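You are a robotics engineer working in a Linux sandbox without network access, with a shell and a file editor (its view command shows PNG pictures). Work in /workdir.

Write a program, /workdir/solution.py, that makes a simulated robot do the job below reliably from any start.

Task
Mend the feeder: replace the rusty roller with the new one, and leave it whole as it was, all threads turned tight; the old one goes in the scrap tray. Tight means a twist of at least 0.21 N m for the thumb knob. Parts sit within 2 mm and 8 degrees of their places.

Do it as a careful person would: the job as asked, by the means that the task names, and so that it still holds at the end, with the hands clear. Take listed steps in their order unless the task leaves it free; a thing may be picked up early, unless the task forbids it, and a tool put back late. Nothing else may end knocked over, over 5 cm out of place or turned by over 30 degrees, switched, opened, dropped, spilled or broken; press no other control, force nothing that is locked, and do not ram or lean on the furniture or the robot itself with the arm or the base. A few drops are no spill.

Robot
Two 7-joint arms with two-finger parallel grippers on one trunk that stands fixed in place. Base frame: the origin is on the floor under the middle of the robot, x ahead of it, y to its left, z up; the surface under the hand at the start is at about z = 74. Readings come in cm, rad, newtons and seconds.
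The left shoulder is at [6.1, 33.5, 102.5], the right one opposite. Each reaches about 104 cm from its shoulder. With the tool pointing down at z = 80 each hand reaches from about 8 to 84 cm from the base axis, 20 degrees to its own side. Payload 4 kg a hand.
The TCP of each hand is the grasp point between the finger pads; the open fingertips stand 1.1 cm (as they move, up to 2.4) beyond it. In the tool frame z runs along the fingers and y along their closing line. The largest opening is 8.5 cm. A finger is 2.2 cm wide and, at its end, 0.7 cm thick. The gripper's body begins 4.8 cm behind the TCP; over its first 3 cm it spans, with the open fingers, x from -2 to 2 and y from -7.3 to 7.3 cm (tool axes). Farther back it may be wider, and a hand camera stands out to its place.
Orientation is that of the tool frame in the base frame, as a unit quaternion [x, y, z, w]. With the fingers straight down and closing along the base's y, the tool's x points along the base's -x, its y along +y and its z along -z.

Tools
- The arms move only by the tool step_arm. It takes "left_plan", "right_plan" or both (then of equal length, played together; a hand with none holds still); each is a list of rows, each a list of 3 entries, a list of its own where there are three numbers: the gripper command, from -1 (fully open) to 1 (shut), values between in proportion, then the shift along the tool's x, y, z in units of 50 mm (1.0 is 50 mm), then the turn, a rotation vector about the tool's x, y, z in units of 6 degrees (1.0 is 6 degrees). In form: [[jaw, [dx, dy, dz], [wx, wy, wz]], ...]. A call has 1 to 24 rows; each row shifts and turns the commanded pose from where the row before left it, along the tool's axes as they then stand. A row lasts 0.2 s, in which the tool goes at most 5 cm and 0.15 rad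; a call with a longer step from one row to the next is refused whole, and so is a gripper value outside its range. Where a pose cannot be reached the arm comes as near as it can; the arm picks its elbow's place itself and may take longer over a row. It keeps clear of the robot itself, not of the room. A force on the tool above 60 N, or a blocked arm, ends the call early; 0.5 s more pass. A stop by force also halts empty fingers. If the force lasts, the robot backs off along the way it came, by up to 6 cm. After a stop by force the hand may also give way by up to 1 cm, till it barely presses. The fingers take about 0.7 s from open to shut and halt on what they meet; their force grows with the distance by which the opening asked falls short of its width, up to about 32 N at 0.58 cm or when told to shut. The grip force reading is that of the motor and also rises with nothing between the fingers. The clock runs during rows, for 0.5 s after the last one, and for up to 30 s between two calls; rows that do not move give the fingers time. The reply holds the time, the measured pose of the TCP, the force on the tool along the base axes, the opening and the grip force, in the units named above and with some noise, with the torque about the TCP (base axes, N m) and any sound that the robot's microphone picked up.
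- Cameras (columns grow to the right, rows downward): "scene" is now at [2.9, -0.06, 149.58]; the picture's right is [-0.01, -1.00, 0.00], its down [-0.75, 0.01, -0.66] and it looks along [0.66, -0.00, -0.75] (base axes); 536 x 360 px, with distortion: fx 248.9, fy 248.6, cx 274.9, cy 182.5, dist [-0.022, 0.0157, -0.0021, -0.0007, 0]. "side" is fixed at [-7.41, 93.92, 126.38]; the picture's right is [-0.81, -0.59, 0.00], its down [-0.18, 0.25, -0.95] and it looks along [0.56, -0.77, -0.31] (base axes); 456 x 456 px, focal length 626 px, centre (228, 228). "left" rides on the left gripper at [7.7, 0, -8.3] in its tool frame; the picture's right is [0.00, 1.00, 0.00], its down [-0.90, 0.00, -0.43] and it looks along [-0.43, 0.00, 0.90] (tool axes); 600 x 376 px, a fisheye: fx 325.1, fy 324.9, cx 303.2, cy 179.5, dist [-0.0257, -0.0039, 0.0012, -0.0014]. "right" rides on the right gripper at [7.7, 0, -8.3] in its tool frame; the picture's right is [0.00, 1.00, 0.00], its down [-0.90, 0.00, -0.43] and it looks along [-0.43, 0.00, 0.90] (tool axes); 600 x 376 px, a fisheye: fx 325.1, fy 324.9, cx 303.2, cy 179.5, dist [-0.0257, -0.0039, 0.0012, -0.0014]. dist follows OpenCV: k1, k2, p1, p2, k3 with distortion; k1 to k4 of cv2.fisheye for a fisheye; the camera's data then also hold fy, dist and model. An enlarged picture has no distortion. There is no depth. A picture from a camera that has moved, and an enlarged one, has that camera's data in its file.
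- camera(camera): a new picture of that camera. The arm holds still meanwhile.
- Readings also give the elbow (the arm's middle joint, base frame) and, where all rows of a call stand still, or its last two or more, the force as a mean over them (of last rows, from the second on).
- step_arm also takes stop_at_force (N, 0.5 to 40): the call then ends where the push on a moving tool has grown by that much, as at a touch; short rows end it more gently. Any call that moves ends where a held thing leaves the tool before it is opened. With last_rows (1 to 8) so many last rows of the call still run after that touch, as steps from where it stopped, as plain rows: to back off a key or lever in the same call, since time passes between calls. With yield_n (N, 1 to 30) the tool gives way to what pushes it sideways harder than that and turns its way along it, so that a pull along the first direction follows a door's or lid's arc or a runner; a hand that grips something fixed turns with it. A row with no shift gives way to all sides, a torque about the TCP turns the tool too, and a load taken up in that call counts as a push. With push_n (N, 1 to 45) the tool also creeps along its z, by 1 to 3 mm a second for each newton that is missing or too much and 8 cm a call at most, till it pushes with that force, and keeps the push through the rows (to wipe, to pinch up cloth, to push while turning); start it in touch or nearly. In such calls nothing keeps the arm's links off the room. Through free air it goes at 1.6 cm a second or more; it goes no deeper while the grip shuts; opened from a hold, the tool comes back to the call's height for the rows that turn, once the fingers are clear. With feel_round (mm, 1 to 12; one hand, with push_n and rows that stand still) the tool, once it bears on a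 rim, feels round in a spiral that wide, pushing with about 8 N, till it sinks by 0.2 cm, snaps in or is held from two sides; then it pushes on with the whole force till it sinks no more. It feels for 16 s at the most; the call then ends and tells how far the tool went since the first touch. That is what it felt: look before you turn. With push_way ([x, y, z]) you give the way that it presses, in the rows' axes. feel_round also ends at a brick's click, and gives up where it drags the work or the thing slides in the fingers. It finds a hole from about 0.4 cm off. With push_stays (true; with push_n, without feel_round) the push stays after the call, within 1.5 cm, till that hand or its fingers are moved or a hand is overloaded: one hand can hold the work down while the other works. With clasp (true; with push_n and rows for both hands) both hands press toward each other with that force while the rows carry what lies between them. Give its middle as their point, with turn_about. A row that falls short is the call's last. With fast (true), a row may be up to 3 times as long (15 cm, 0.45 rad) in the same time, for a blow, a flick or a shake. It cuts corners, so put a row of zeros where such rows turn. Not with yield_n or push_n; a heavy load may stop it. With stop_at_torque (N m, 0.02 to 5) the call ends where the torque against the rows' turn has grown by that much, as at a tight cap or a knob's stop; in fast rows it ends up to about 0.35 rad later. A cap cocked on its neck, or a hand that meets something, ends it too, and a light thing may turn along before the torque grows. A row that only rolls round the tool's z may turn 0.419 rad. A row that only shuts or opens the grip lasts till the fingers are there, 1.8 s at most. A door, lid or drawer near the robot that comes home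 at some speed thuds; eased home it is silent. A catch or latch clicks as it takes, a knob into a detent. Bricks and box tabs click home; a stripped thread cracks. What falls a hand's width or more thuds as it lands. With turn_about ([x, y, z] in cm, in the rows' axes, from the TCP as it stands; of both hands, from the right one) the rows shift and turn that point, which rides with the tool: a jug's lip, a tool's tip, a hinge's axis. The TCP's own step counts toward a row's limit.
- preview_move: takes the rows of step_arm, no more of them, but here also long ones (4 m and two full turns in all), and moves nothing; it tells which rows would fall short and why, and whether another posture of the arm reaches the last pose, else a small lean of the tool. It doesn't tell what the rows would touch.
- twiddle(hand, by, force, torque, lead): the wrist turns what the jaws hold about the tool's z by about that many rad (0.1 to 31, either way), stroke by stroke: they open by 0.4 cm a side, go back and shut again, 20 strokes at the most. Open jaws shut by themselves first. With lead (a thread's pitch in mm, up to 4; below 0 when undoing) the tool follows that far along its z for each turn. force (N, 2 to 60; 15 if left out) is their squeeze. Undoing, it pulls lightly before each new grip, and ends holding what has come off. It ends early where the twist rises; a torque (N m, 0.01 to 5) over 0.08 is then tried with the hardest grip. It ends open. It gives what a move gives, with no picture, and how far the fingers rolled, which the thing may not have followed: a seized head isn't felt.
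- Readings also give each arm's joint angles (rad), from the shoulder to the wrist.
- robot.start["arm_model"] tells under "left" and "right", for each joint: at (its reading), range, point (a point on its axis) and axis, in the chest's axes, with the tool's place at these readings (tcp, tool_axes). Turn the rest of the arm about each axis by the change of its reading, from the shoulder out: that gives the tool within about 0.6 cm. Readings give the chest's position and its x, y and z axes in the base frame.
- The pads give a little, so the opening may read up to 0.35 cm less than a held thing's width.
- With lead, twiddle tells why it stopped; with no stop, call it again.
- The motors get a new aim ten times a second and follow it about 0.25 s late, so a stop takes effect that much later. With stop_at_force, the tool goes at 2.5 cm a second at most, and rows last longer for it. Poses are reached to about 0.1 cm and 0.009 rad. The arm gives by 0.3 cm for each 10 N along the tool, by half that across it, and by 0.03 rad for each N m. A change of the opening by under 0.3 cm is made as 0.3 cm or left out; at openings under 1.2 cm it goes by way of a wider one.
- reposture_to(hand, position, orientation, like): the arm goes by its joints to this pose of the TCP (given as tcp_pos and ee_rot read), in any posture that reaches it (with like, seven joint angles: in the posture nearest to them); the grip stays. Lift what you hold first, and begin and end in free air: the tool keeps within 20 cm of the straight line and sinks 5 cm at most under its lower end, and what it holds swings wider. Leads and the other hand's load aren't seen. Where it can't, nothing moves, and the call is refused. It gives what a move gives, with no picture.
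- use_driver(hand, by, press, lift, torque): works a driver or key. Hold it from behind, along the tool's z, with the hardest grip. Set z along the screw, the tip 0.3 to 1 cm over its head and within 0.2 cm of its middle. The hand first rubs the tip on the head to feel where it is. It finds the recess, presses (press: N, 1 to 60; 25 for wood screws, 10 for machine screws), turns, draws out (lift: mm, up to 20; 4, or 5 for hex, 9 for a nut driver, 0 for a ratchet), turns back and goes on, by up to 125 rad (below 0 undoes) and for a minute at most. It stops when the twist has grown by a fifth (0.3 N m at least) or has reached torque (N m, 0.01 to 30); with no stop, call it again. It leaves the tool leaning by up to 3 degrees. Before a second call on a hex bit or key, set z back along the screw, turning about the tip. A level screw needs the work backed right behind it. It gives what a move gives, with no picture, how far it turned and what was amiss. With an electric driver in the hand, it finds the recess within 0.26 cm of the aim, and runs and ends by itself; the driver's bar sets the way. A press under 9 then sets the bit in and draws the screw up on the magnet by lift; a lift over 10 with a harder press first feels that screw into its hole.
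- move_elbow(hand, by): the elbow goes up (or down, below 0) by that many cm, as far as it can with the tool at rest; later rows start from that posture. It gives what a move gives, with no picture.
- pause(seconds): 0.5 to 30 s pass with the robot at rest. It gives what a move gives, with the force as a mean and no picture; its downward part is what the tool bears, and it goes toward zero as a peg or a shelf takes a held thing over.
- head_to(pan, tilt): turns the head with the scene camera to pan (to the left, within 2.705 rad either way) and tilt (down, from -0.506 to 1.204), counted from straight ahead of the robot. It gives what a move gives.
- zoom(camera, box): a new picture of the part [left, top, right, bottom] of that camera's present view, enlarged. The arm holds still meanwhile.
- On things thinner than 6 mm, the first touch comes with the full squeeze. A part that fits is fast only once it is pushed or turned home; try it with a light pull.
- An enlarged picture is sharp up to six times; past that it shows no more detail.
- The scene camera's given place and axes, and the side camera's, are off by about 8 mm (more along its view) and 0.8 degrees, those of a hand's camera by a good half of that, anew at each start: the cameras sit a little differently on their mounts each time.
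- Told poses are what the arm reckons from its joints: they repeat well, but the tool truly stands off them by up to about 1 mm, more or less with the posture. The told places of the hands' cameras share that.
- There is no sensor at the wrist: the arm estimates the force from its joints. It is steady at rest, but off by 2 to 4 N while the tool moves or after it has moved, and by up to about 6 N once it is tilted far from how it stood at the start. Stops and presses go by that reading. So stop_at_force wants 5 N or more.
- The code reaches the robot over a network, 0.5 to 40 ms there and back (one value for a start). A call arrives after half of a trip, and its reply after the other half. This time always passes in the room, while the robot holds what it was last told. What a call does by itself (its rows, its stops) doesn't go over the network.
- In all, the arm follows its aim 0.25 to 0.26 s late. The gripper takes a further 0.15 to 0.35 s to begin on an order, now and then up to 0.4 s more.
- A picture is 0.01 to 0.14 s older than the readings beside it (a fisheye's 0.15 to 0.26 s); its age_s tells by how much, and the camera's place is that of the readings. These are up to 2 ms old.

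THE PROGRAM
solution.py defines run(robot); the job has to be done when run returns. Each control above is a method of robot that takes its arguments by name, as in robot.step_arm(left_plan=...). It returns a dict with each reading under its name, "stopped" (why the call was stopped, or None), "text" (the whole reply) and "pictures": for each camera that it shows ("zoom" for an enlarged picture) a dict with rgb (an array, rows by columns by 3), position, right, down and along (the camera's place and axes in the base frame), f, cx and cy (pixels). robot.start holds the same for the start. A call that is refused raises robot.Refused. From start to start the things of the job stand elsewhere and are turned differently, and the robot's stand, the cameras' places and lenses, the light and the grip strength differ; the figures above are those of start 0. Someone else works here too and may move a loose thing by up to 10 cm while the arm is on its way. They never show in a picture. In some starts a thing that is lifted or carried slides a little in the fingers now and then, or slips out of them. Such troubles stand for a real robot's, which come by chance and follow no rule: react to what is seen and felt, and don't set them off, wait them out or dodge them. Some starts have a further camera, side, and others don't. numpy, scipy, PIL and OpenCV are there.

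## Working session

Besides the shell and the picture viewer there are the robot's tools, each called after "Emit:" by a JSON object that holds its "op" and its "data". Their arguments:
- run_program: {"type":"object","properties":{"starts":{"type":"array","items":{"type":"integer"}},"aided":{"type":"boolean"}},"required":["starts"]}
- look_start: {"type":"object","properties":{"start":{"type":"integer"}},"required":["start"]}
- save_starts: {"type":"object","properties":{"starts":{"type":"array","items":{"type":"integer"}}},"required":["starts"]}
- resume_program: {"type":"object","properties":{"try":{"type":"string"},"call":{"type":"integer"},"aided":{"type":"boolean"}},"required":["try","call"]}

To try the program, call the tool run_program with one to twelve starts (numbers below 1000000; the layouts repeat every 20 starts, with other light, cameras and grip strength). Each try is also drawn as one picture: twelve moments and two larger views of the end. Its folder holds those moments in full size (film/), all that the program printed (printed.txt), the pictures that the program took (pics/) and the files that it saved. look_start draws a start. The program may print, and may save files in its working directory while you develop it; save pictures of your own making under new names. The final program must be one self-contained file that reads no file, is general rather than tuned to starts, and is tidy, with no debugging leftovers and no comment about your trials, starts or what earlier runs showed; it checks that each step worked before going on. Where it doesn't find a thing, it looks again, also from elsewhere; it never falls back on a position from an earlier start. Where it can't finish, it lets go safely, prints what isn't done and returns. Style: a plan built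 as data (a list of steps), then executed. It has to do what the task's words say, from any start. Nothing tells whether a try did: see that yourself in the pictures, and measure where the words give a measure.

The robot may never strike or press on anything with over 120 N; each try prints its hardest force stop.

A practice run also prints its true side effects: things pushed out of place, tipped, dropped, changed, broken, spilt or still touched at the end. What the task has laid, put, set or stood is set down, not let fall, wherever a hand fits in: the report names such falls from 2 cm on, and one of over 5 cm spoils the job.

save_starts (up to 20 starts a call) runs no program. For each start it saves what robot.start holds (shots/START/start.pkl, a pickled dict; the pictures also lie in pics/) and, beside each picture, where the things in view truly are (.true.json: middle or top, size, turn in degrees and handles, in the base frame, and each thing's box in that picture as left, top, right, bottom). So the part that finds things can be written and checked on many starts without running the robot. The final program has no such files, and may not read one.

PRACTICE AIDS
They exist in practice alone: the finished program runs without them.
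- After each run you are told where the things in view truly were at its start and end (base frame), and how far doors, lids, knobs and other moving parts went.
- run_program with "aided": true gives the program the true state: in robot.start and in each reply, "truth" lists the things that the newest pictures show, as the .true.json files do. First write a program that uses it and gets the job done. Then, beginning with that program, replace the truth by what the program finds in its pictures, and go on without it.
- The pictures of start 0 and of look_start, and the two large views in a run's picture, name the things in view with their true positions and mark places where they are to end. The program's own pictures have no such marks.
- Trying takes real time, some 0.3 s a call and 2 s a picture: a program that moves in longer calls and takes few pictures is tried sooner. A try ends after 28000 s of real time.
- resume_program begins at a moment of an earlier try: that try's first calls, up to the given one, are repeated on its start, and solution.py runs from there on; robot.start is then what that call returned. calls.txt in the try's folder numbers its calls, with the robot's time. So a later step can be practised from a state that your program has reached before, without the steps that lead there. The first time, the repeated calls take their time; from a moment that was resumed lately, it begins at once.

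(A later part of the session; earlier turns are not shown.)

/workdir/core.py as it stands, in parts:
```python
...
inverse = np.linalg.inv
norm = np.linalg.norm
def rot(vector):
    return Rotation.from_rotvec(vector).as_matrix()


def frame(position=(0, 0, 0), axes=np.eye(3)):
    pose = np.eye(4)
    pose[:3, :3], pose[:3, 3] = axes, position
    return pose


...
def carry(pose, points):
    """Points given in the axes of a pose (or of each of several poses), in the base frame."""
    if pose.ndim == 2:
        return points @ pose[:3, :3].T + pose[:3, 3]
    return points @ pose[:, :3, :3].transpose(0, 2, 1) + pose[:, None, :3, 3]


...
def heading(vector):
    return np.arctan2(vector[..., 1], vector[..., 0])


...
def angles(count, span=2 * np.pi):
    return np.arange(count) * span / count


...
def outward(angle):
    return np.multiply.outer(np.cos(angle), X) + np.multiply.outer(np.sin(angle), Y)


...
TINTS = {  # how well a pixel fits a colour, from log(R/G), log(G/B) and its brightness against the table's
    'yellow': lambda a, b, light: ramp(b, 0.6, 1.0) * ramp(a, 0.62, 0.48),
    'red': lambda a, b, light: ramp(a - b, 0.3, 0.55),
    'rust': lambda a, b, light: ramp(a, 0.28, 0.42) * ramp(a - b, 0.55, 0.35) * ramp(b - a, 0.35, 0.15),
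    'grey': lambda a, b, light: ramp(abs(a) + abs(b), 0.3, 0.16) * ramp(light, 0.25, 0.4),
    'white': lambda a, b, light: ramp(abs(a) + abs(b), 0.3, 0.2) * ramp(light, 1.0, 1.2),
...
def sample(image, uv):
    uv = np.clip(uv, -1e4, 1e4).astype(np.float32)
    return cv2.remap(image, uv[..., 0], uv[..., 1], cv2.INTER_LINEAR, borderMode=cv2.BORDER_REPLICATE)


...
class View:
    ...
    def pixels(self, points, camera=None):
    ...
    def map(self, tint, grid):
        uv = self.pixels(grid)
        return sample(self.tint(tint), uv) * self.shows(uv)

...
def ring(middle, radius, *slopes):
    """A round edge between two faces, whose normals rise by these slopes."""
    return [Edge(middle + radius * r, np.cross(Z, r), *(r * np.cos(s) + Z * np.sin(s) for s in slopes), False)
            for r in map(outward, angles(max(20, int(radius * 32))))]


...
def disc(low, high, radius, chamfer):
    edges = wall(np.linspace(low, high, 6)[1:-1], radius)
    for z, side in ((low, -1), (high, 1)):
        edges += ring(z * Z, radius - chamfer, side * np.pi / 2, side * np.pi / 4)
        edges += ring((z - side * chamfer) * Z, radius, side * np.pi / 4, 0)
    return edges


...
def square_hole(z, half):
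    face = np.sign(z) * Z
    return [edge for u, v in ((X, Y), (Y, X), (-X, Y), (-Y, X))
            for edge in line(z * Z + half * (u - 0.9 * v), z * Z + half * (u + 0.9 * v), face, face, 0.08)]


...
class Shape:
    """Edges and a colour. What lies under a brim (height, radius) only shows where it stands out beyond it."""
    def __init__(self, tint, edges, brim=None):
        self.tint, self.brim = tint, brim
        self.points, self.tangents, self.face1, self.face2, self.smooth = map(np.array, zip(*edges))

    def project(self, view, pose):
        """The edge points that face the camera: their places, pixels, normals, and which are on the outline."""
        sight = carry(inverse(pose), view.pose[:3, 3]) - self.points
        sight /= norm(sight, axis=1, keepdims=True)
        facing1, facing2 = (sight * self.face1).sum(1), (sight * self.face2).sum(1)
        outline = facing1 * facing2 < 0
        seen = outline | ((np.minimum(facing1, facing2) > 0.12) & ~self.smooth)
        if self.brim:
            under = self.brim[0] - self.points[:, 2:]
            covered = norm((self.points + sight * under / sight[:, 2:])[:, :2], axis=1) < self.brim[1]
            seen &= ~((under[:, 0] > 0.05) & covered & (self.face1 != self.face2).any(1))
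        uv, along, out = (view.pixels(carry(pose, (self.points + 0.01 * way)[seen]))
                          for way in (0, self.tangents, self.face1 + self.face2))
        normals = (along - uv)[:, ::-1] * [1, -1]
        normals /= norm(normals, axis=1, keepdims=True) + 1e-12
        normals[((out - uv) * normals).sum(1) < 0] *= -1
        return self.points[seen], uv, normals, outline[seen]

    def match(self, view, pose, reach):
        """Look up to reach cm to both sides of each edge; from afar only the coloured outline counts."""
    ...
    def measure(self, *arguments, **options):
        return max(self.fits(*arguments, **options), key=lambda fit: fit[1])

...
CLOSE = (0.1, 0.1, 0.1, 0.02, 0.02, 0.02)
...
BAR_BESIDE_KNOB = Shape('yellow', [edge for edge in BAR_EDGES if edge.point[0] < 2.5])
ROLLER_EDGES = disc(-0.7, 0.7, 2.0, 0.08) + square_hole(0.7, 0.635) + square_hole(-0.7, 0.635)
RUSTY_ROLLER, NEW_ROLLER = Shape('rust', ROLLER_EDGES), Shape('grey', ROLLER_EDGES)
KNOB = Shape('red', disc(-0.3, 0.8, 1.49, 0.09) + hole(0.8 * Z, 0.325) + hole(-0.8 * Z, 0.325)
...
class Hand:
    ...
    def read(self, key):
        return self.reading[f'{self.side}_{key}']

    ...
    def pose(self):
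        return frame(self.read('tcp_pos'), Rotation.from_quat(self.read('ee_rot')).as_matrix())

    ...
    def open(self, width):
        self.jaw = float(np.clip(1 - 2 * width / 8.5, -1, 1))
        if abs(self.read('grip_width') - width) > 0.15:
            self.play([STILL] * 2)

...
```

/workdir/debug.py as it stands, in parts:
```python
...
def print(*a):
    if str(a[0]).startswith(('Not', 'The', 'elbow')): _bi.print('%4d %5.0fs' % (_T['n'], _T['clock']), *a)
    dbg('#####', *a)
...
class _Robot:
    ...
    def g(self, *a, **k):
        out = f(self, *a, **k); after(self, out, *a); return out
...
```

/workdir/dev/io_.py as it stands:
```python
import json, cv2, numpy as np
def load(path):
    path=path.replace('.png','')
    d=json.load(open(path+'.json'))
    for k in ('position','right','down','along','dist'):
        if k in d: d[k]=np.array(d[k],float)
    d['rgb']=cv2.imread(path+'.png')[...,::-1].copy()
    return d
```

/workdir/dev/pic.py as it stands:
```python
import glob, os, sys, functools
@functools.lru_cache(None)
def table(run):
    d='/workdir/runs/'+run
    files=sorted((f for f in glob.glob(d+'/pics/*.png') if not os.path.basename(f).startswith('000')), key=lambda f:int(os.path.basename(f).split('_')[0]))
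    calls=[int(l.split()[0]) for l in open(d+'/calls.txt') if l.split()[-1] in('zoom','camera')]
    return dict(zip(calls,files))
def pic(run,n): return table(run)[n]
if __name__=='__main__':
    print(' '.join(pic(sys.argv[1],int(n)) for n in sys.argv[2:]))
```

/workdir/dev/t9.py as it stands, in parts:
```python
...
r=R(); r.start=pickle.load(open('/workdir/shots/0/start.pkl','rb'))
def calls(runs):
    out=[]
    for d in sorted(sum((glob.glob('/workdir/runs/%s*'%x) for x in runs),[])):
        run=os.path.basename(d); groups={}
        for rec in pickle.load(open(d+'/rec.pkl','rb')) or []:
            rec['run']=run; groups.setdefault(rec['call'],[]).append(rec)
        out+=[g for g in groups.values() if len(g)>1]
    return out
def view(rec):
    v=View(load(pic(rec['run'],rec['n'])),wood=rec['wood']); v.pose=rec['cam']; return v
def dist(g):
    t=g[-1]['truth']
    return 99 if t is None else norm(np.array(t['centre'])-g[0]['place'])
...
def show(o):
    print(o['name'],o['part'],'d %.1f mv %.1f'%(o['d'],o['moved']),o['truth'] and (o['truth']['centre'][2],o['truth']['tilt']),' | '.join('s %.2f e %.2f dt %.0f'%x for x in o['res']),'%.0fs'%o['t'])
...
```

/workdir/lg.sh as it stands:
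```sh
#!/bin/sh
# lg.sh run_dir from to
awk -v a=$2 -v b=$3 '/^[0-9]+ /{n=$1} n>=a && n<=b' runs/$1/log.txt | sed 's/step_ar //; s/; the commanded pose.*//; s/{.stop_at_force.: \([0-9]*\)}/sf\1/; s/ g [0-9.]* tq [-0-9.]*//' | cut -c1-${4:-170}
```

View /workdir/v/a.png

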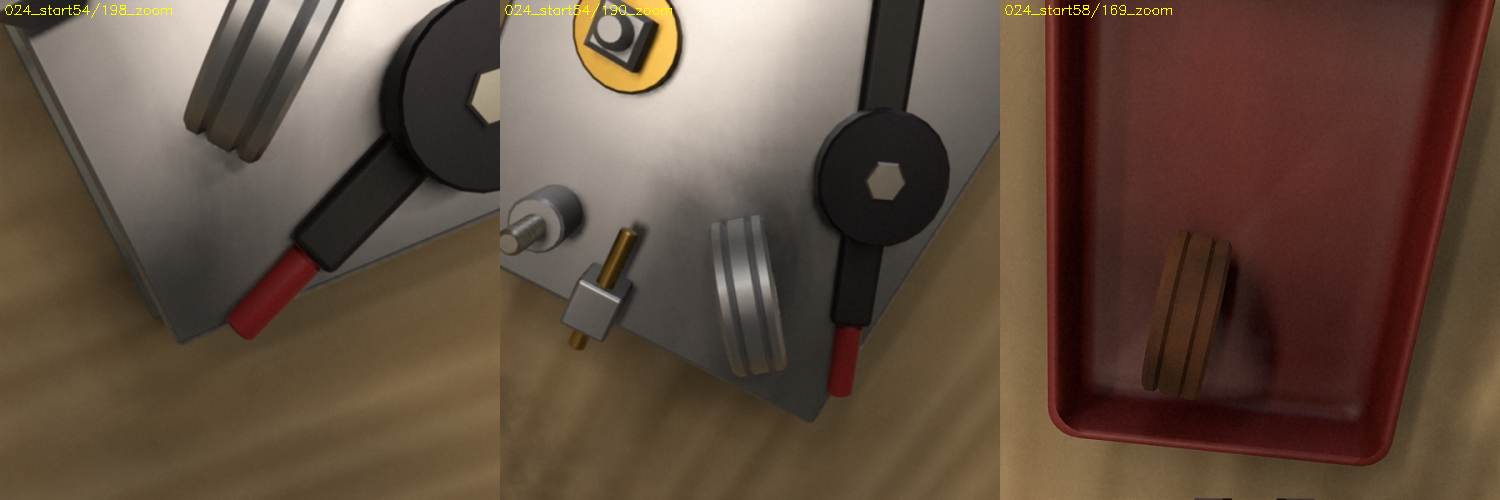

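```bash
cd /workdir/dev && cat > t9c.py <<'E'
from t9 import *
import core
G=calls(['024_start54','024_start58'])
for run,n,shape in (('024_start54',166,NEW_ROLLER),('024_start58',145,RUSTY_ROLLER),('024_start54',401,NEW_ROLLER)):
    rec=[r for g in G for r in g if r['run']==run and r['n']==n][0]; v=view(rec); t=rec['truth']; print(t)
    sh=Shape(shape.tint,ROLLER_EDGES); v.tints[shape.tint]=np.full(v.rgb.shape[:2],0.5,np.float32)
    gs=[frame(t['centre'],rot(a*Z)@rot(np.pi/2*X)@rot(b*Z)) for a in angles(36,np.pi) for b in angles(4,np.pi/2)]
    p,q=sh.measure(v,gs,0.4,CLOSE,tries=30); print(p[:3,3],q)
    up=inverse(p)[:3,:3]@(v.pose[:3,3]-p[:3,3]); a0=heading(up)
    zs=np.arange(-0.8,0.81,0.04)
    pts=np.array([[2*outward(a0+d)+z*Z for z in zs] for d in np.linspace(-0.5,0.5,21)])
    prof=sample(v.rgb,v.pixels(carry(p,pts.reshape(-1,3))).reshape(21,-1,2)).mean((0,2))
    print(' '.join('%.2f:%d'%x for x in zip(zs,prof)))
E
python3 t9c.py
```

```text
{'name': 'new roller', 'centre': [61.8, -19.9, 80.6], 'size': [4.0, 4.0, 1.4], 'yaw': 129.0, 'tilt': 90, 'foot_top_z': [77.9, 83.4]}
[ 61.85353052 -19.95453998  80.56817594] 0.6826883767126646
-0.80:59 -0.76:58 -0.72:58 -0.68:61 -0.64:64 -0.60:83 -0.56:105 -0.52:108 -0.48:108 -0.44:107 -0.40:95 -0.36:70 -0.32:64 -0.28:63 -0.24:63 -0.20:81 -0.16:106 -0.12:108 -0.08:108 -0.04:108 0.00:108 0.04:108 0.08:108 0.12:108 0.16:109 0.20:98 0.24:70 0.28:63 0.32:63 0.36:63 0.40:79 0.44:104 0.48:108 0.52:108 0.56:108 0.60:101 0.64:80 0.68:74 0.72:65 0.76:46 0.80:39
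{'name': 'rusty roller', 'centre': [61.9, 22.6, 76.4], 'size': [4.0, 4.0, 1.4], 'yaw': -97.0, 'tilt': 90, 'foot_top_z': [73.9, 78.9]}
[61.8167114  22.57160136 76.4018423 ] 0.4985639918057212
-0.80:50 -0.76:50 -0.72:51 -0.68:54 -0.64:51 -0.60:50 -0.56:49 -0.52:49 -0.48:49 -0.44:49 -0.40:44 -0.36:31 -0.32:28 -0.28:36 -0.24:44 -0.20:46 -0.16:48 -0.12:48 -0.08:48 -0.04:48 0.00:48 0.04:49 0.08:49 0.12:48 0.16:49 0.20:44 0.24:31 0.28:28 0.32:37 0.36:44 0.40:46 0.44:47 0.48:47 0.52:47 0.56:47 0.60:43 0.64:33 0.68:30 0.72:22 0.76:22 0.80:22
{'name': 'new roller', 'centre': [60.9, -18.8, 80.6], 'size': [4.0, 4.0, 1.4], 'yaw': 129.0, 'tilt': 90, 'foot_top_z': [78.1, 83.1]}
[ 60.95253359 -18.80866143  80.5736506 ] 0.6508229165759313
-0.80:73 -0.76:73 -0.72:73 -0.68:67 -0.64:58 -0.60:62 -0.56:67 -0.52:67 -0.48:67 -0.44:66 -0.40:59 -0.36:53 -0.32:51 -0.28:49 -0.24:49 -0.20:60 -0.16:68 -0.12:69 -0.08:69 -0.04:69 0.00:69 0.04:69 0.08:68 0.12:68 0.16:67 0.20:60 0.24:52 0.28:50 0.32:48 0.36:49 0.40:62 0.44:70 0.48:71 0.52:70 0.56:70 0.60:71 0.64:69 0.68:68 0.72:67 0.76:66 0.80:66
```

```bash
cd /workdir && python3 - <<'E'
s=open('core.py').read()
old="""ROLLER_EDGES = disc(-0.7, 0.7, 2.0, 0.08) + square_hole(0.7, 0.635) + square_hole(-0.7, 0.635)
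"""
new="""GROOVES = [edge for z in (-0.39, -0.2, 0.2, 0.39) for edge in ring(z * Z, 2.0, 0, 0)]
ROLLER_EDGES = disc(-0.7, 0.7, 2.0, 0.08) + GROOVES + square_hole(0.7, 0.635) + square_hole(-0.7, 0.635)
"""
assert old in s; s=s.replace(old,new)
old="""        self.points, self.tangents, self.face1, self.face2, self.smooth = map(np.array, zip(*edges))
"""
new=old+"""        self.flush = (self.face1 == self.face2).all(1)
"""
assert old in s; s=s.replace(old,new)
old="""(np.minimum(facing1, facing2) > 0.12) & ~self.smooth)"""
new="""(np.minimum(facing1, facing2) > 0.12 + 0.3 * self.flush) & ~self.smooth)"""
assert old in s; s=s.replace(old,new)
old="""covered & (self.face1 != self.face2).any(1))"""
assert old in s; s=s.replace(old,"covered & ~self.flush)")
open('core.py','w').write(s)
E
cd dev && cat > t9b.py <<'E'
from t9 import *
import core
if sys.argv[1]=='any': core.TINTS['grey']=lambda a,b,l: 0*a+0.5
A=calls(['024'])
G=[g for g in A if dist(g)<5.5 and g[0]['part']=='new roller']
G=[g for g in G if g[0]['run']!='024_start54'][::2]+[g for g in G if g[0]['run']=='024_start54' and dist(g)<3.5][:14]
G+=[g for g in A if dist(g)>7 and g[0]['part']=='new roller'][:14]
for o in run(G): show(o)
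E
python3 t9b.py grey | cut -c1-120; echo; python3 t9b.py any | cut -c1-120
```

```text
024s52_178 new roller d 0.2 mv 0.0 (74.7, 0) s 0.73 e 0.20 dt 1 4s
024s52_214 new roller d 0.0 mv 0.0 (74.7, 0) s 0.75 e 0.20 dt 1 4s
024s53_230 new roller d 0.5 mv 0.0 (74.7, 0) s 0.77 e 0.25 dt 1 4s
024s55_181 new roller d 0.2 mv 0.0 (74.7, 0) s 0.81 e 0.24 dt 1 4s
024s56_184 new roller d 0.2 mv 0.0 (74.7, 0) s 0.88 e 0.17 dt 1 4s
024s58_150 new roller d 0.7 mv 0.0 (74.7, 0) s 0.81 e 0.20 dt 1 4s
024s59_145 new roller d 0.9 mv 0.0 (74.7, 0) s 0.81 e 0.30 dt 1 4s
024s60_237 new roller d 0.2 mv 0.0 (74.7, 0) s 0.82 e 0.24 dt 1 4s
024s60_273 new roller d 0.2 mv 0.0 (74.7, 0) s 0.84 e 0.20 dt 1 4s
024s63_250 new roller d 0.5 mv 0.0 (74.7, 0) s 0.77 e 0.18 dt 1 4s
024s54_129 new roller d 0.3 mv 0.0 (74.7, 0) s 0.79 e 0.17 dt 1 4s
024s54_142 new roller d 0.5 mv 0.0 (74.7, 0) s 0.79 e 0.16 dt 1 4s
024s54_162 new roller d 1.2 mv 0.0 (80.6, 90) s 0.06 e 4.68 dt 59 | s 0.06 e 4.68 dt 59 7s
024s54_399 new roller d 1.6 mv 0.0 (80.6, 90) s -0.02 e 1.53 dt 49 | s 0.02 e 1.17 dt 87 7s
024s54_466 new roller d 3.1 mv 0.0 (80.6, 90) s 0.03 e 4.41 dt 70 | s 0.08 e 3.92 dt 54 7s
024s54_622 new roller d 1.6 mv 0.0 (80.6, 90) s 0.10 e 1.95 dt 19 | s 0.10 e 1.95 dt 19 7s
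024s54_689 new roller d 3.1 mv 0.0 (80.6, 90) s 0.02 e 4.28 dt 62 | s 0.10 e 1.88 dt 19 7s
024s54_872 new roller d 1.2 mv 0.0 (80.6, 90) s 0.04 e 0.51 dt 36 | s 0.04 e 0.51 dt 36 7s
024s54_893 new roller d 2.4 mv 0.0 (80.6, 90) s 0.03 e 1.50 dt 19 | s 0.03 e 1.50 dt 19 7s
024s54_1108 new roller d 1.2 mv 0.0 (80.6, 90) s 0.01 e 0.52 dt 16 | s 0.11 e 0.59 dt 15 7s
024s54_1137 new roller d 2.4 mv 0.0 (80.6, 90) s -0.01 e 1.34 dt 50 | s 0.05 e 1.99 dt 59 7s
024s54_1164 new roller d 1.2 mv 0.0 (80.6, 90) s 0.05 e 0.82 dt 21 | s 0.07 e 1.97 dt 16 7s
024s54_1195 new roller d 2.4 mv 0.0 (80.6, 90) s 0.02 e 1.28 dt 74 | s 0.03 e 0.87 dt 5 7s
024s54_1285 new roller d 1.4 mv 0.0 (80.6, 90) s 0.06 e 0.50 dt 15 | s 0.09 e 1.27 dt 18 7s
024s54_168 new roller d 8.5 mv 0.0 (80.6, 90) s -0.01 e 7.03 dt 9 | s 0.03 e 6.34 dt 76 7s
024s54_175 new roller d 42.8 mv 0.0 (80.6, 90) s -0.13 e 41.92 dt 89 | s -0.12 e 41.90 dt 86 7s
024s54_181 new roller d 8.4 mv 0.0 (80.6, 90) s -0.10 e 5.43 dt 70 | s 0.04 e 8.81 dt 52 7s
024s54_188 new roller d 16.8 mv 0.0 (80.6, 90) s 0.15 e 12.04 dt 19 | s 0.15 e 12.04 dt 19 7s
024s54_197 new roller d 60.6 mv 0.0 (80.6, 90) s -0.19 e 63.18 dt 51 | s -0.19 e 63.18 dt 51 7s
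024s54_204 new roller d 46.1 mv 0.0 (80.6, 90) s -0.21 e 48.96 dt 54 | s -0.17 e 50.51 dt 3 7s
024s54_212 new roller d 34.2 mv 0.0 (80.6, 90) s -0.05 e 38.04 dt 38 | s 0.05 e 38.04 dt 38 7s
024s54_219 new roller d 10.3 mv 0.0 (80.6, 90) s -0.04 e 10.05 dt 58 | s 0.04 e 10.33 dt 78 7s
024s54_240 new roller d 21.9 mv 0.0 (80.6, 90) s -0.41 e 19.89 dt 0 | s 0.01 e 18.55 dt 90 7s
024s54_247 new roller d 32.8 mv 0.0 (80.6, 90) s 0.02 e 32.14 dt 89 | s 0.02 e 32.14 dt 89 7s
024s54_254 new roller d 10.6 mv 0.0 (80.6, 90) s -0.14 e 6.04 dt 76 | s -0.06 e 7.48 dt 76 7s
024s54_260 new roller d 15.7 mv 0.0 (80.6, 90) s -0.01 e 11.86 dt 13 | s 0.08 e 11.86 dt 13 7s
024s54_267 new roller d 8.1 mv 0.0 (80.6, 90) s -0.01 e 8.72 dt 58 | s -0.01 e 8.72 dt 58 7s
024s54_277 new roller d 51.2 mv 0.0 (80.6, 90) s -0.19 e 49.55 dt 78 | s -0.15 e 49.51 dt 87 7s

024s52_178 new roller d 0.2 mv 0.0 (74.7, 0) s 0.63 e 0.20 dt 0 4s
024s52_214 new roller d 0.0 mv 0.0 (74.7, 0) s 0.64 e 0.20 dt 1 4s
024s53_230 new roller d 0.5 mv 0.0 (74.7, 0) s 0.69 e 0.25 dt 1 4s
024s55_181 new roller d 0.2 mv 0.0 (74.7, 0) s 0.71 e 0.24 dt 1 4s
024s56_184 new roller d 0.2 mv 0.0 (74.7, 0) s 0.75 e 0.17 dt 1 4s
024s58_150 new roller d 0.7 mv 0.0 (74.7, 0) s 0.71 e 0.20 dt 1 4s
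024s59_145 new roller d 0.9 mv 0.0 (74.7, 0) s 0.72 e 0.30 dt 0 4s
024s60_237 new roller d 0.2 mv 0.0 (74.7, 0) s 0.72 e 0.24 dt 1 4s
024s60_273 new roller d 0.2 mv 0.0 (74.7, 0) s 0.74 e 0.20 dt 1 4s
024s63_250 new roller d 0.5 mv 0.0 (74.7, 0) s 0.67 e 0.19 dt 1 4s
024s54_129 new roller d 0.3 mv 0.0 (74.7, 0) s 0.69 e 0.17 dt 1 4s
024s54_142 new roller d 0.5 mv 0.0 (74.7, 0) s 0.69 e 0.16 dt 1 4s
024s54_162 new roller d 1.2 mv 0.0 (80.6, 90) s 0.19 e 1.35 dt 6 | s 0.21 e 1.26 dt 6 7s
024s54_399 new roller d 1.6 mv 0.0 (80.6, 90) s 0.64 e 0.24 dt 1 4s
024s54_466 new roller d 3.1 mv 0.0 (80.6, 90) s 0.66 e 0.11 dt 0 4s
024s54_622 new roller d 1.6 mv 0.0 (80.6, 90) s 0.65 e 0.19 dt 2 4s
024s54_689 new roller d 3.1 mv 0.0 (80.6, 90) s 0.65 e 0.11 dt 0 4s
024s54_872 new roller d 1.2 mv 0.0 (80.6, 90) s 0.65 e 0.04 dt 0 4s
024s54_893 new roller d 2.4 mv 0.0 (80.6, 90) s 0.70 e 0.11 dt 0 4s
024s54_1108 new roller d 1.2 mv 0.0 (80.6, 90) s 0.62 e 0.12 dt 0 4s
024s54_1137 new roller d 2.4 mv 0.0 (80.6, 90) s 0.11 e 4.51 dt 57 | s 0.72 e 0.10 dt 0 7s
024s54_1164 new roller d 1.2 mv 0.0 (80.6, 90) s 0.61 e 0.08 dt 0 4s
024s54_1195 new roller d 2.4 mv 0.0 (80.6, 90) s 0.69 e 0.09 dt 0 4s
024s54_1285 new roller d 1.4 mv 0.0 (80.6, 90) s 0.62 e 0.18 dt 0 4s
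024s54_168 new roller d 8.5 mv 0.0 (80.6, 90) s 0.19 e 6.33 dt 3 | s 0.19 e 6.33 dt 3 7s
024s54_175 new roller d 42.8 mv 0.0 (80.6, 90) s -0.17 e 47.11 dt 1 | s -0.06 e 44.47 dt 1 7s
024s54_181 new roller d 8.4 mv 0.0 (80.6, 90) s 0.02 e 12.25 dt 0 | s 0.06 e 12.18 dt 21 7s
024s54_188 new roller d 16.8 mv 0.0 (80.6, 90) s 0.01 e 15.75 dt 20 | s 0.07 e 15.86 dt 21 7s
024s54_197 new roller d 60.6 mv 0.0 (80.6, 90) s -0.14 e 59.32 dt 2 | s -0.05 e 59.68 dt 1 7s
024s54_204 new roller d 46.1 mv 0.0 (80.6, 90) s -0.12 e 50.83 dt 3 | s -0.06 e 50.34 dt 4 7s
024s54_212 new roller d 34.2 mv 0.0 (80.6, 90) s -0.04 e 41.50 dt 88 | s -0.02 e 41.50 dt 88 7s
024s54_219 new roller d 10.3 mv 0.0 (80.6, 90) s 0.13 e 11.58 dt 5 | s 0.21 e 11.58 dt 5 7s
024s54_240 new roller d 21.9 mv 0.0 (80.6, 90) s 0.16 e 23.02 dt 11 | s 0.16 e 23.02 dt 11 7s
024s54_247 new roller d 32.8 mv 0.0 (80.6, 90) s 0.08 e 37.15 dt 1 | s 0.18 e 37.02 dt 1 7s
024s54_254 new roller d 10.6 mv 0.0 (80.6, 90) s 0.06 e 8.57 dt 43 | s 0.22 e 8.72 dt 16 7s
024s54_260 new roller d 15.7 mv 0.0 (80.6, 90) s 0.02 e 11.47 dt 1 | s 0.10 e 11.59 dt 3 7s
024s54_267 new roller d 8.1 mv 0.0 (80.6, 90) s 0.05 e 5.85 dt 3 | s 0.21 e 5.85 dt 3 7s
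024s54_277 new roller d 51.2 mv 0.0 (80.6, 90) s 0.04 e 51.40 dt 90 | s 0.05 e 51.05 dt 90 7s
```

```bash
cd /workdir && python3 - <<'E'
import glob,re,numpy as np,collections
rows=collections.defaultdict(list)
for f in sorted(glob.glob('runs/02[34]_*/log.txt')):
    n=0
    for l in open(f):
        m=re.match(r'(\d+) ',l)
        if m: n=int(m[1])
        m=re.match(r'\s+REC (.*) (True|False) s (\S+) \[(.*?)\] yaw (\S+) tilt (\S+) \| true \(\[(.*?)\], (\S+), (\S+), (\d+)',l)
        if m:
            p=np.array(m[4].split(),float); t=np.array(m[7].split(','),float); e=np.linalg.norm(p-t)
            tl=float(m[6]); tt=float(m[9]); dt=abs(tl-tt) if m[1]=='knob' else abs(min(tl,180-tl)-min(tt,180-tt))
            rows[m[1]].append((float(m[3]),e<0.6 and dt<12,f[5:16],n,p,e,dt))
for k,v in rows.items():
    print(k,'right:',sorted(x[0] for x in v if x[1])[:12],' wrong:',sorted((x[0] for x in v if not x[1]),reverse=True)[:20])
    for x in sorted((x for x in v if not x[1]),key=lambda x:-x[0])[:6]:
        if x[0]>0.35: print('   ',x)
E
```

```text
scrap tray right: [0.82, 0.86, 0.86, 0.88, 0.9, 0.91, 0.91, 0.92, 0.93, 0.94, 0.95, 0.95]  wrong: []
new roller right: [0.15, 0.56, 0.71, 0.73, 0.75, 0.75, 0.76, 0.77, 0.77, 0.77, 0.78, 0.78]  wrong: [0.79, 0.76, 0.53, 0.42, 0.42, 0.4, 0.39, 0.36, 0.34, 0.28, 0.27, 0.24, 0.23, 0.23, 0.22, 0.22, 0.21, 0.2, 0.2, 0.2]
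    (0.79, np.False_, '024_start59', 199, array([79.93, -8.16, 74.51]), np.float64(5.7602604107800515), 1.0)
    (0.76, np.False_, '024_start59', 179, array([ 80.13, -11.36,  74.49]), np.float64(9.79901015409209), 0.8)
    (0.53, np.False_, '024_start54', 1434, array([ 61.58, -20.22,  79.18]), np.float64(8.938970857990297), 80.5)
    (0.42, np.False_, '024_start54', 1155, array([58.52, -7.14, 78.77]), np.float64(12.040303152329678), 14.400000000000006)
    (0.42, np.False_, '024_start54', 1334, array([58.51, -7.12, 78.76]), np.float64(12.063171224847965), 14.299999999999997)
    (0.4, np.False_, '024_start54', 1385, array([58.23, -6.56, 78.62]), np.float64(12.683331581252618), 26.4)
bar right: [0.56, 0.7, 0.72, 0.73, 0.74, 0.75, 0.75, 0.76, 0.77, 0.78, 0.79, 0.8]  wrong: [0.93, 0.91, 0.9, 0.84, 0.8, 0.78, 0.78, 0.71]
    (0.93, np.False_, '024_start59', 90, array([ 48.77, -15.58,  74.38]), np.float64(4.627061702635922), 0.2)
    (0.91, np.False_, '024_start54', 1486, array([ 47.64, -16.8 ,  74.4 ]), np.float64(20.327951200256262), 0.6)
    (0.9, np.False_, '024_start55', 72, array([ 56.21, -13.09,  78.97]), np.float64(8.724511447639916), 0.6)
    (0.84, np.False_, '024_start59', 250, array([52.15, -6.93, 74.36]), np.float64(11.778921852190035), 63.4)
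    (0.8, np.False_, '024_start59', 71, array([ 48.86, -15.51,  74.35]), np.float64(4.6314360623893), 0.5)
    (0.78, np.False_, '024_start61', 146, array([42.39, 13.15, 74.32]), np.float64(30.22580023754541), 0.3)
rusty roller right: [0.63, 0.69, 0.71, 0.76, 0.76, 0.77, 0.77, 0.78, 0.8, 0.81, 0.83, 0.83]  wrong: [0.83, 0.76]
    (0.83, np.False_, '024_start53', 190, array([50.37,  6.5 , 74.58]), np.float64(8.14919014381184), 2.3)
    (0.76, np.False_, '024_start63', 215, array([58.21, -4.82, 74.61]), np.float64(5.763210910594896), 0.7)
knob right: [0.64, 0.65, 0.71, 0.72, 0.73, 0.74, 0.74, 0.75, 0.75, 0.75, 0.76, 0.76]  wrong: [0.81, 0.78, 0.78, 0.77, 0.77, 0.77, 0.75, 0.75, 0.75, 0.73, 0.73, 0.73, 0.71, 0.52, 0.49, 0.49, 0.46, 0.46, 0.45, 0.45]
    (0.81, np.False_, '024_start60', 390, array([49.27, -4.65, 75.53]), np.float64(17.074434104824675), 90.1)
    (0.78, np.False_, '024_start60', 361, array([50.79, -4.44, 74.88]), np.float64(16.562249243384795), 179.6)
    (0.78, np.False_, '024_start62', 57, array([ 49.48, -17.06,  74.87]), np.float64(14.892242947252768), 178.7)
    (0.77, np.False_, '024_start55', 289, array([45.43, -0.92, 74.85]), np.float64(5.577436687224696), 0.5)
    (0.77, np.False_, '024_start56', 56, array([52.68, -7.82, 74.98]), np.float64(13.793737709555016), 178.6)
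    (0.77, np.False_, '024_start60', 125, array([43.53, -5.81, 74.91]), np.float64(7.159406399974793), 178.4)
```

```bash
cd /workdir && for x in "59 199" "59 90" "60 390" "54 1434"; do set -- $x; ./lg.sh 024_start$1 $2 $2 200 | grep REC; done; echo; ./lg.sh 024_start55 183 190 200 | grep -v suggest; echo; ./lg.sh 024_start58 92 100 200| grep -v suggest; echo; ./lg.sh 024_start57 54 60 200| grep -v suggest; echo;  ./lg.sh 024_start60 58 80 200| grep -v suggest
```

```text
     REC new roller True s 0.79 [79.93 -8.16 74.51] yaw 33.1 tilt 1.0 | true ([80.1, -11.5, 79.2], 129.0, 180, 188)
     REC bar True s 0.93 [ 48.77 -15.58  74.38] yaw 96.1 tilt 0.2 | true ([48.9, -15.8, 79.0], -88.0, 180, 79)
     REC knob True s 0.81 [49.27 -4.65 75.53] yaw 28.9 tilt 90.1 | true ([61.2, -5.7, 87.7], -31.0, 0, 334)
     REC new roller True s 0.53 [ 61.58 -20.22  79.18] yaw 77.3 tilt 0.5 | true ([56.6, -20.0, 86.6], 130.0, 81, 1425)

183 zoom left
     REC new roller True s 0.81 [38.93 -6.57 74.56] yaw 109.3 tilt 0.5 | true ([39.0, -6.4, 74.7], 109.0, 0, 183)
     ERR new roller [-0.03 -0.19  0.01] yaw 0.3 true [39.0, -6.4, 74.7] 109.0 tilt 0
     ERR new roller [-0.03 -0.19  0.01] yaw 0.3 true [39.0, -6.4, 74.7] 109.0 tilt 0
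     best_grip 4 ('right', array([0.  , 0.  , 1.89]), array([ 0.,  0., -1.]))
184 626s l 20  [44.01 35.47 97.11] yaw 90.2 [0.2 0. ] F [-1.2, -0.5, -0.3] w 4.76 j7 1.7 el 34  
185 630s r 17  [38.98 -6.54 81.12] yaw -41.0 [-0.6 -0. ] F [0.0, 0.5, -1.2] w 0.8 j7 1.4 el -23  
186 631s r 2  [38.97 -6.54 81.12] yaw -40.5 [-0.6 -0. ] F [-0.2, 0.1, -1.0] w 4.68 j7 1.5 el -23  
187 zoom right
     fit grey 3 q 0.78 [38.94 -6.51 74.63] yaw 108.6 tilt 0.5
     ERR new roller [-0.09 -0.09  0.01] yaw -0.4 true [39.0, -6.4, 74.7] 109.0 tilt 0
188 634s r 12 sf8 [38.98 -6.43 76.48] yaw -41.5 [-0.6 -0. ] F [-1.1, 1.6, -1.3] w 4.68 j7 1.4 el -20  
189 636s r 2  [38.96 -6.51 76.51] yaw -41.5 [-0.3  0.1] F [-0.6, 0.5, -0.8] w 0.0 j7 1.4 el -21  
#####   the fingers have missed the new roller
190 637s r 2  [38.96 -6.51 76.51] yaw -41.5 [-0.3  0.1] F [-0.7, 0.6, -0.7] w 0.8 j7 1.4 el -21  

92 409s r 24  [ 50.39 -16.44  90.07] yaw -84.1 [0.2 0. ] F [2.1, 0.1, -0.8] w 0.79 j7 1.0 el -33  
93 412s r 13  [ 50.76 -16.82  90.11] yaw -13.3 [0.1 0.1] F [1.6, -1.4, -0.8] w 0.79 j7 2.1 el -38  
94 zoom right
     REC bar True s 0.84 [ 49.09 -16.49  74.36] yaw 118.0 tilt 8.4 | true ([49.1, -16.6, 74.4], -62.0, 0, 94)
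     ERR bar [-0.    0.06  0.18] yaw -0.0 true [49.1, -16.6, 74.4] -62.0 tilt 0
     ERR bar [-0.    0.06  0.18] yaw -0.0 true [49.1, -16.6, 74.4] -62.0 tilt 0
     best_grip 12 ('right', array([-0.26,  0.  ,  2.61]), array([ 0.26,  0.  , -0.97]))
95 425s r 14  [ 48.39 -17.43  81.62] yaw -60.9 [16.8 -0.7] F [0.4, 1.5, 0.0] w 0.79 j7 1.6 el -43  
96 427s r 2  [ 48.39 -17.43  81.62] yaw -60.9 [16.8 -0.7] F [0.1, 1.7, 0.1] w 3.07 j7 1.6 el -43  
97 zoom right
     fit yellow 3 q 0.88 [ 49.06 -16.48  74.31] yaw -62.2 tilt 8.0
     ERR bar [-0.11  0.17  0.18] yaw -0.2 true [49.1, -16.6, 74.4] -62.0 tilt 0
98 430s r 12 sf8 [ 48.83 -16.96  77.19] yaw -61.0 [16.3  0.3] F [0.3, 1.2, -1.0] w 3.07 j7 1.5 el -41  
99 432s r 2  [ 48.81 -17.    77.32] yaw -61.1 [16.3  0.3] F [1.5, -0.2, 3.3] w 0.0 j7 1.5 el -41  
#####   the fingers have missed the bar
100 433s r 2  [ 48.81 -17.    77.34] yaw -61.0 [16.4  0.4] F [2.8, 1.2, -0.4] w 0.79 j7 1.5 el -42  

54 zoom left
     REC knob True s 0.76 [51.62 -6.36 74.95] yaw 1.8 tilt 179.4 | true ([51.7, -6.2, 74.8], 21.0, 180, 54)
     ERR knob [-0.08 -0.16  0.15] yaw -0.2 true [51.7, -6.2, 74.8] 21.0 tilt 180
     ERR knob [-0.08 -0.16  0.15] yaw -0.2 true [51.7, -6.2, 74.8] 21.0 tilt 180
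     best_grip 12 None
     best_grip 1740 ('left', array([-0.27,  0.  ,  2.17]), array([-0.5 ,  0.  ,  0.87]))
55 345s l 20  [51.89 -5.48 81.44] yaw 77.2 [-28.5   7.2] F [-0.3, -0.1, 0.1] w 8.52 j7 1.5 el 27  
56 346s l 2  [51.9  -5.48 81.45] yaw 77.2 [-28.5   7.2] F [-0.4, -0.1, 0.4] w 3.68 j7 1.5 el 27  
57 zoom left
     fit red 1 q 0.79 [51.56 -6.39 75.01] yaw -118.2 tilt 179.4
     ERR knob [-0.14 -0.19  0.21] yaw -0.2 true [51.7, -6.2, 74.8] 21.0 tilt 180
58 350s l 12 sf8 [51.75 -5.63 76.99] yaw 77.1 [-28.5   6.8] F [0.0, -1.2, 0.7] w 3.68 j7 1.5 el 27  
59 351s l 2  [51.73 -5.63 76.99] yaw 77.0 [-28.5   6.8] F [0.2, -1.1, 0.8] w 0.0 j7 1.5 el 27  
#####   the fingers have missed the knob
60 352s l 2  [51.74 -5.63 76.99] yaw 77.1 [-28.5   6.8] F [0.4, -0.9, 0.8] w 0.8 j7 1.5 el 27  

58 zoom right
     REC knob True s 0.65 [56.91  4.3  75.52] yaw 77.9 tilt 90.2 | true ([56.9, 4.2, 75.5], -104.0, 90, 58)
     ERR knob [0.01 0.1  0.02] yaw -0.3 true [56.9, 4.2, 75.5] -104.0 tilt 90
     ERR knob [0.01 0.1  0.02] yaw -0.3 true [56.9, 4.2, 75.5] -104.0 tilt 90
     best_grip 12 None
     best_grip 1740 ('right', array([-0.  ,  0.  ,  1.72]), array([-0.96,  0.  , -0.27]))
59 328s r 24  [57.23  3.13 83.63] yaw -12.0 [13.6 13. ] F [-0.4, 0.9, -0.1] w 0.79 j7 2.2 el -26  
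60 329s r 4  [57.14  3.06 81.7 ] yaw -12.1 [13.7 13.1] F [0.3, 1.7, -0.9] w 0.79 j7 2.2 el -26  
61 331s r 2  [57.14  3.06 81.7 ] yaw -12.1 [13.7 13.1] F [0.3, 1.6, -0.9] w 3.67 j7 2.2 el -26  
62 zoom right
     fit red 1 q 0.78 [56.9   4.32 75.52] yaw -103.3 tilt 90.3
     ERR knob [0.   0.12 0.02] yaw -0.3 true [56.9, 4.2, 75.5] -104.0 tilt 90
63 333s r 12 sf8 [57.04  3.49 79.83] yaw -11.6 [13.7 13.4] F [-2.7, 0.4, -0.8] w 3.67 j7 2.2 el -26 stopped in row 7 (right hand): the force on the tool changed by as much as was asked; the  
#####   the fingers have missed the knob
64 334s r 6  [57.1   2.78 83.4 ] yaw -11.8 [13.8 13.3] F [-1.1, 0.1, -1.1] w 3.67 j7 2.2 el -27  
65 339s r 20  [ 43.8  -35.38  97.09] yaw -90.3 [-0.1 -0.1] F [0.0, 0.7, -0.1] w 3.67 j7 1.5 el -38  
66 zoom scene
     spots knob []
     spots knob [array([58. ,  4.2, 74.8]), array([60.5, 20.8, 74.8]), array([60.8, 29.5, 74.8]), array([69.8, -5.8, 79.5])]
67 344s r 24  [57.05  7.03 83.96] yaw 109.6 [-0.3 -0.1] F [0.2, -0.4, 0.3] w 3.67 j7 -1.8 el -10  
68 345s r 1  [57.05  7.02 83.97] yaw 109.6 [-0.3 -0.1] F [0.2, -0.4, 0.4] w 3.67 j7 -1.8 el -10  
69 zoom right
70 352s r 24  [ 43.99 -35.51  96.85] yaw -89.8 [ 0.4 -0.1] F [-0.2, 0.6, -0.2] w 3.67 j7 1.5 el -38  
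71 352s r 2  [ 43.98 -35.51  96.85] yaw -89.8 [ 0.4 -0.1] F [-0.2, 0.6, -0.3] w 3.67 j7 1.5 el -38  
72 357s l 18  [58.87  5.6  84.49] yaw 5.3 [ -7.5 -12.9] F [-1.0, -0.5, -0.1] w 8.51 j7 2.3 el 25  
73 zoom left
     REC knob True s 0.79 [56.91  4.28 75.57] yaw 77.4 tilt 90.1 | true ([56.9, 4.2, 75.5], -104.0, 90, 73)
     ERR knob [0.01 0.08 0.07] yaw -0.1 true [56.9, 4.2, 75.5] -104.0 tilt 90
     ERR knob [0.01 0.08 0.07] yaw -0.1 true [56.9, 4.2, 75.5] -104.0 tilt 90
     best_grip 12 None
     best_grip 1740 None
74 363s l 18  [43.87 35.51 96.96] yaw 89.7 [-0.  -0.2] F [-2.7, -1.6, -0.7] w 8.51 j7 1.7 el 34  
75 367s r 20  [56.98  4.21 82.26] yaw -0.1 [-0.1  0. ] F [-0.4, 0.3, -1.3] w 3.67 j7 2.2 el -20  
76 369s r 2  [56.98  4.21 82.26] yaw -0.1 [-0.1  0. ] F [-0.4, 0.2, -1.4] w 0.0 j7 2.2 el -20  
77 372s r 18 sf5 [57.01  4.21 79.28] yaw -0.1 [-0.1  0. ] F [-0.2, 1.3, -0.5] w 0.0 j7 2.2 el -20 stopped in row 15 (right hand): the force on the tool changed by as much as was asked; the 
78 375s r 12 {'push_n': 7} [53.59  4.01 78.47] yaw -0.1 [-0.2  0. ] F [-0.8, 0.3, 0.0] w 0.0 j7 2.1 el -21  
79 377s r 6  [53.53  4.07 81.54] yaw -0.2 [-0.1  0. ] F [0.6, 0.7, -2.9] w 0.0 j7 2.1 el -21  
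#####   DRAG knob
#####   the knob could not be gripped as it lay
80 378s r 2  [53.53  4.07 81.54] yaw -0.2 [-0.1  0. ] F [0.6, 0.7, -2.8] w 0.79 j7 2.1 el -21  
```

```bash
cd /workdir && for x in "53 104 116" "56 111 124" "52 283 294" "62 57 70"; do set -- $x; ./lg.sh 024_start$1 $2 $3 200 | grep -v suggest | grep -v "^[0-9]* [0-9]*s [lr] "; echo; done
```

```text
105 zoom right
     REC bar True s 0.96 [42.93  5.15 74.35] yaw 57.7 tilt 0.2 | true ([43.0, 5.3, 74.4], -122.0, 180, 105)
     ERR bar [-0.07 -0.14 -0.02] yaw -0.3 true [43.0, 5.3, 74.4] -122.0 tilt 180
     ERR bar [-0.07 -0.14 -0.02] yaw -0.3 true [43.0, 5.3, 74.4] -122.0 tilt 180
     best_grip 12 ('right', array([0.  , 0.  , 2.39]), array([ 0.,  0., -1.]))
108 zoom right
     fit yellow 3 q 0.23 [43.36  6.43 74.37] yaw -122.0 tilt 0.2
#####   the bar is not where it was
110 zoom scene
     spots bar [array([47.2, 13. , 74.4])]
112 zoom right
114 zoom right
     REC bar True s 0.71 [47.34 12.8  74.37] yaw 58.0 tilt 0.2 | true ([43.0, 5.3, 74.4], -122.0, 180, 105)
     best_grip 12 ('right', array([0.  , 0.  , 2.39]), array([ 0.,  0., -1.]))
116 zoom right
     fit yellow 3 q 0.90 [47.31 12.81 74.38] yaw -122.0 tilt 0.2

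112 zoom right
     REC bar True s 0.75 [58.05 -2.93 75.22] yaw 134.9 tilt 8.3 | true ([58.1, -2.9, 75.2], -45.0, 170, 112)
     ERR bar [-0.05 -0.03  0.02] yaw -0.1 true [58.1, -2.9, 75.2] -45.0 tilt 170
     ERR bar [-0.05 -0.03  0.02] yaw -0.1 true [58.1, -2.9, 75.2] -45.0 tilt 170
     best_grip 12 ('right', array([-0.09,  0.  ,  2.32]), array([ 0.13,  0.  , -0.99]))
115 zoom right
     fit yellow 3 q 0.14 [58.22 -2.1  75.03] yaw -43.7 tilt 8.1
#####   the bar is not where it was
118 zoom scene
     spots bar [array([55.5,  7.2, 74.4])]
120 zoom right
122 zoom right
     REC bar True s 0.76 [55.93  6.76 74.39] yaw 146.3 tilt 4.6 | true ([55.9, 6.8, 74.4], -34.0, 180, 122)
     ERR bar [ 0.04 -0.08  0.16] yaw 0.3 true [55.9, 6.8, 74.4] -34.0 tilt 180
     ERR bar [ 0.04 -0.08  0.16] yaw 0.3 true [55.9, 6.8, 74.4] -34.0 tilt 180
     best_grip 12 ('right', array([0.  , 0.  , 2.39]), array([ 0.,  0., -1.]))

283 zoom right
     fit yellow 3 q 0.88 [51.23 -0.96 81.27] yaw -90.4 tilt 0.2
     ERR bar [-0.07 -0.06 -0.03] yaw -0.4 true [51.3, -0.9, 81.3] -90.0 tilt 180
##### put the knob back and turn it tight
     ERR knob [2.6  5.96 0.03] yaw -0.3 true [36.4, -4.2, 74.8] -41.0 tilt 0
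     ERR knob [2.6  5.96 0.03] yaw -0.3 true [36.4, -4.2, 74.8] -41.0 tilt 0
     best_grip 12 ('right', array([0.  , 0.  , 1.79]), array([ 0.,  0., -1.]))
286 zoom right
     fit red 1 q 0.02 [40.05  1.36 74.83] yaw 179.7 tilt 0.2
#####   the knob is not where it was
288 zoom scene
     spots knob [array([36.5, -4.2, 74.8]), array([82. , 17.2, 74.8]), array([50.2, 21. , 74.8])]
290 zoom left
292 zoom left
     REC knob True s 0.77 [36.3  -4.27 74.95] yaw 0.7 tilt 0.4 | true ([36.4, -4.2, 74.8], -41.0, 0, 292)
     ERR knob [-0.1  -0.07  0.15] yaw -0.3 true [36.4, -4.2, 74.8] -41.0 tilt 0
     ERR knob [-0.1  -0.07  0.15] yaw -0.3 true [36.4, -4.2, 74.8] -41.0 tilt 0
     best_grip 12 ('right', array([-0.04,  0.  ,  1.92]), array([ 0.13,  0.  , -0.99]))

57 zoom left
     REC knob True s 0.78 [ 49.48 -17.06  74.87] yaw -1.2 tilt 179.7 | true ([56.2, -15.8, 88.1], 40.0, 1, 48)
     best_grip 12 None
     best_grip 1740 ('left', array([0.42, 0.  , 2.21]), array([0.7 , 0.  , 0.71]))
61 zoom left
     fit red 1 q 0.20 [ 50.24 -16.87  74.96] yaw 58.8 tilt 179.3
#####   the knob is not where it was
64 zoom scene
     spots knob [array([ 42.8, -12.8,  74.8])]
66 zoom left
69 zoom left
     REC knob True s 0.75 [ 43.33 -12.89  74.92] yaw 4.1 tilt 179.2 | true ([56.2, -15.8, 88.1], 40.0, 1, 48)
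     best_grip 12 None
     best_grip 1740 ('left', array([-0.27,  0.  ,  2.17]), array([-0.5 ,  0.  ,  0.87]))
```

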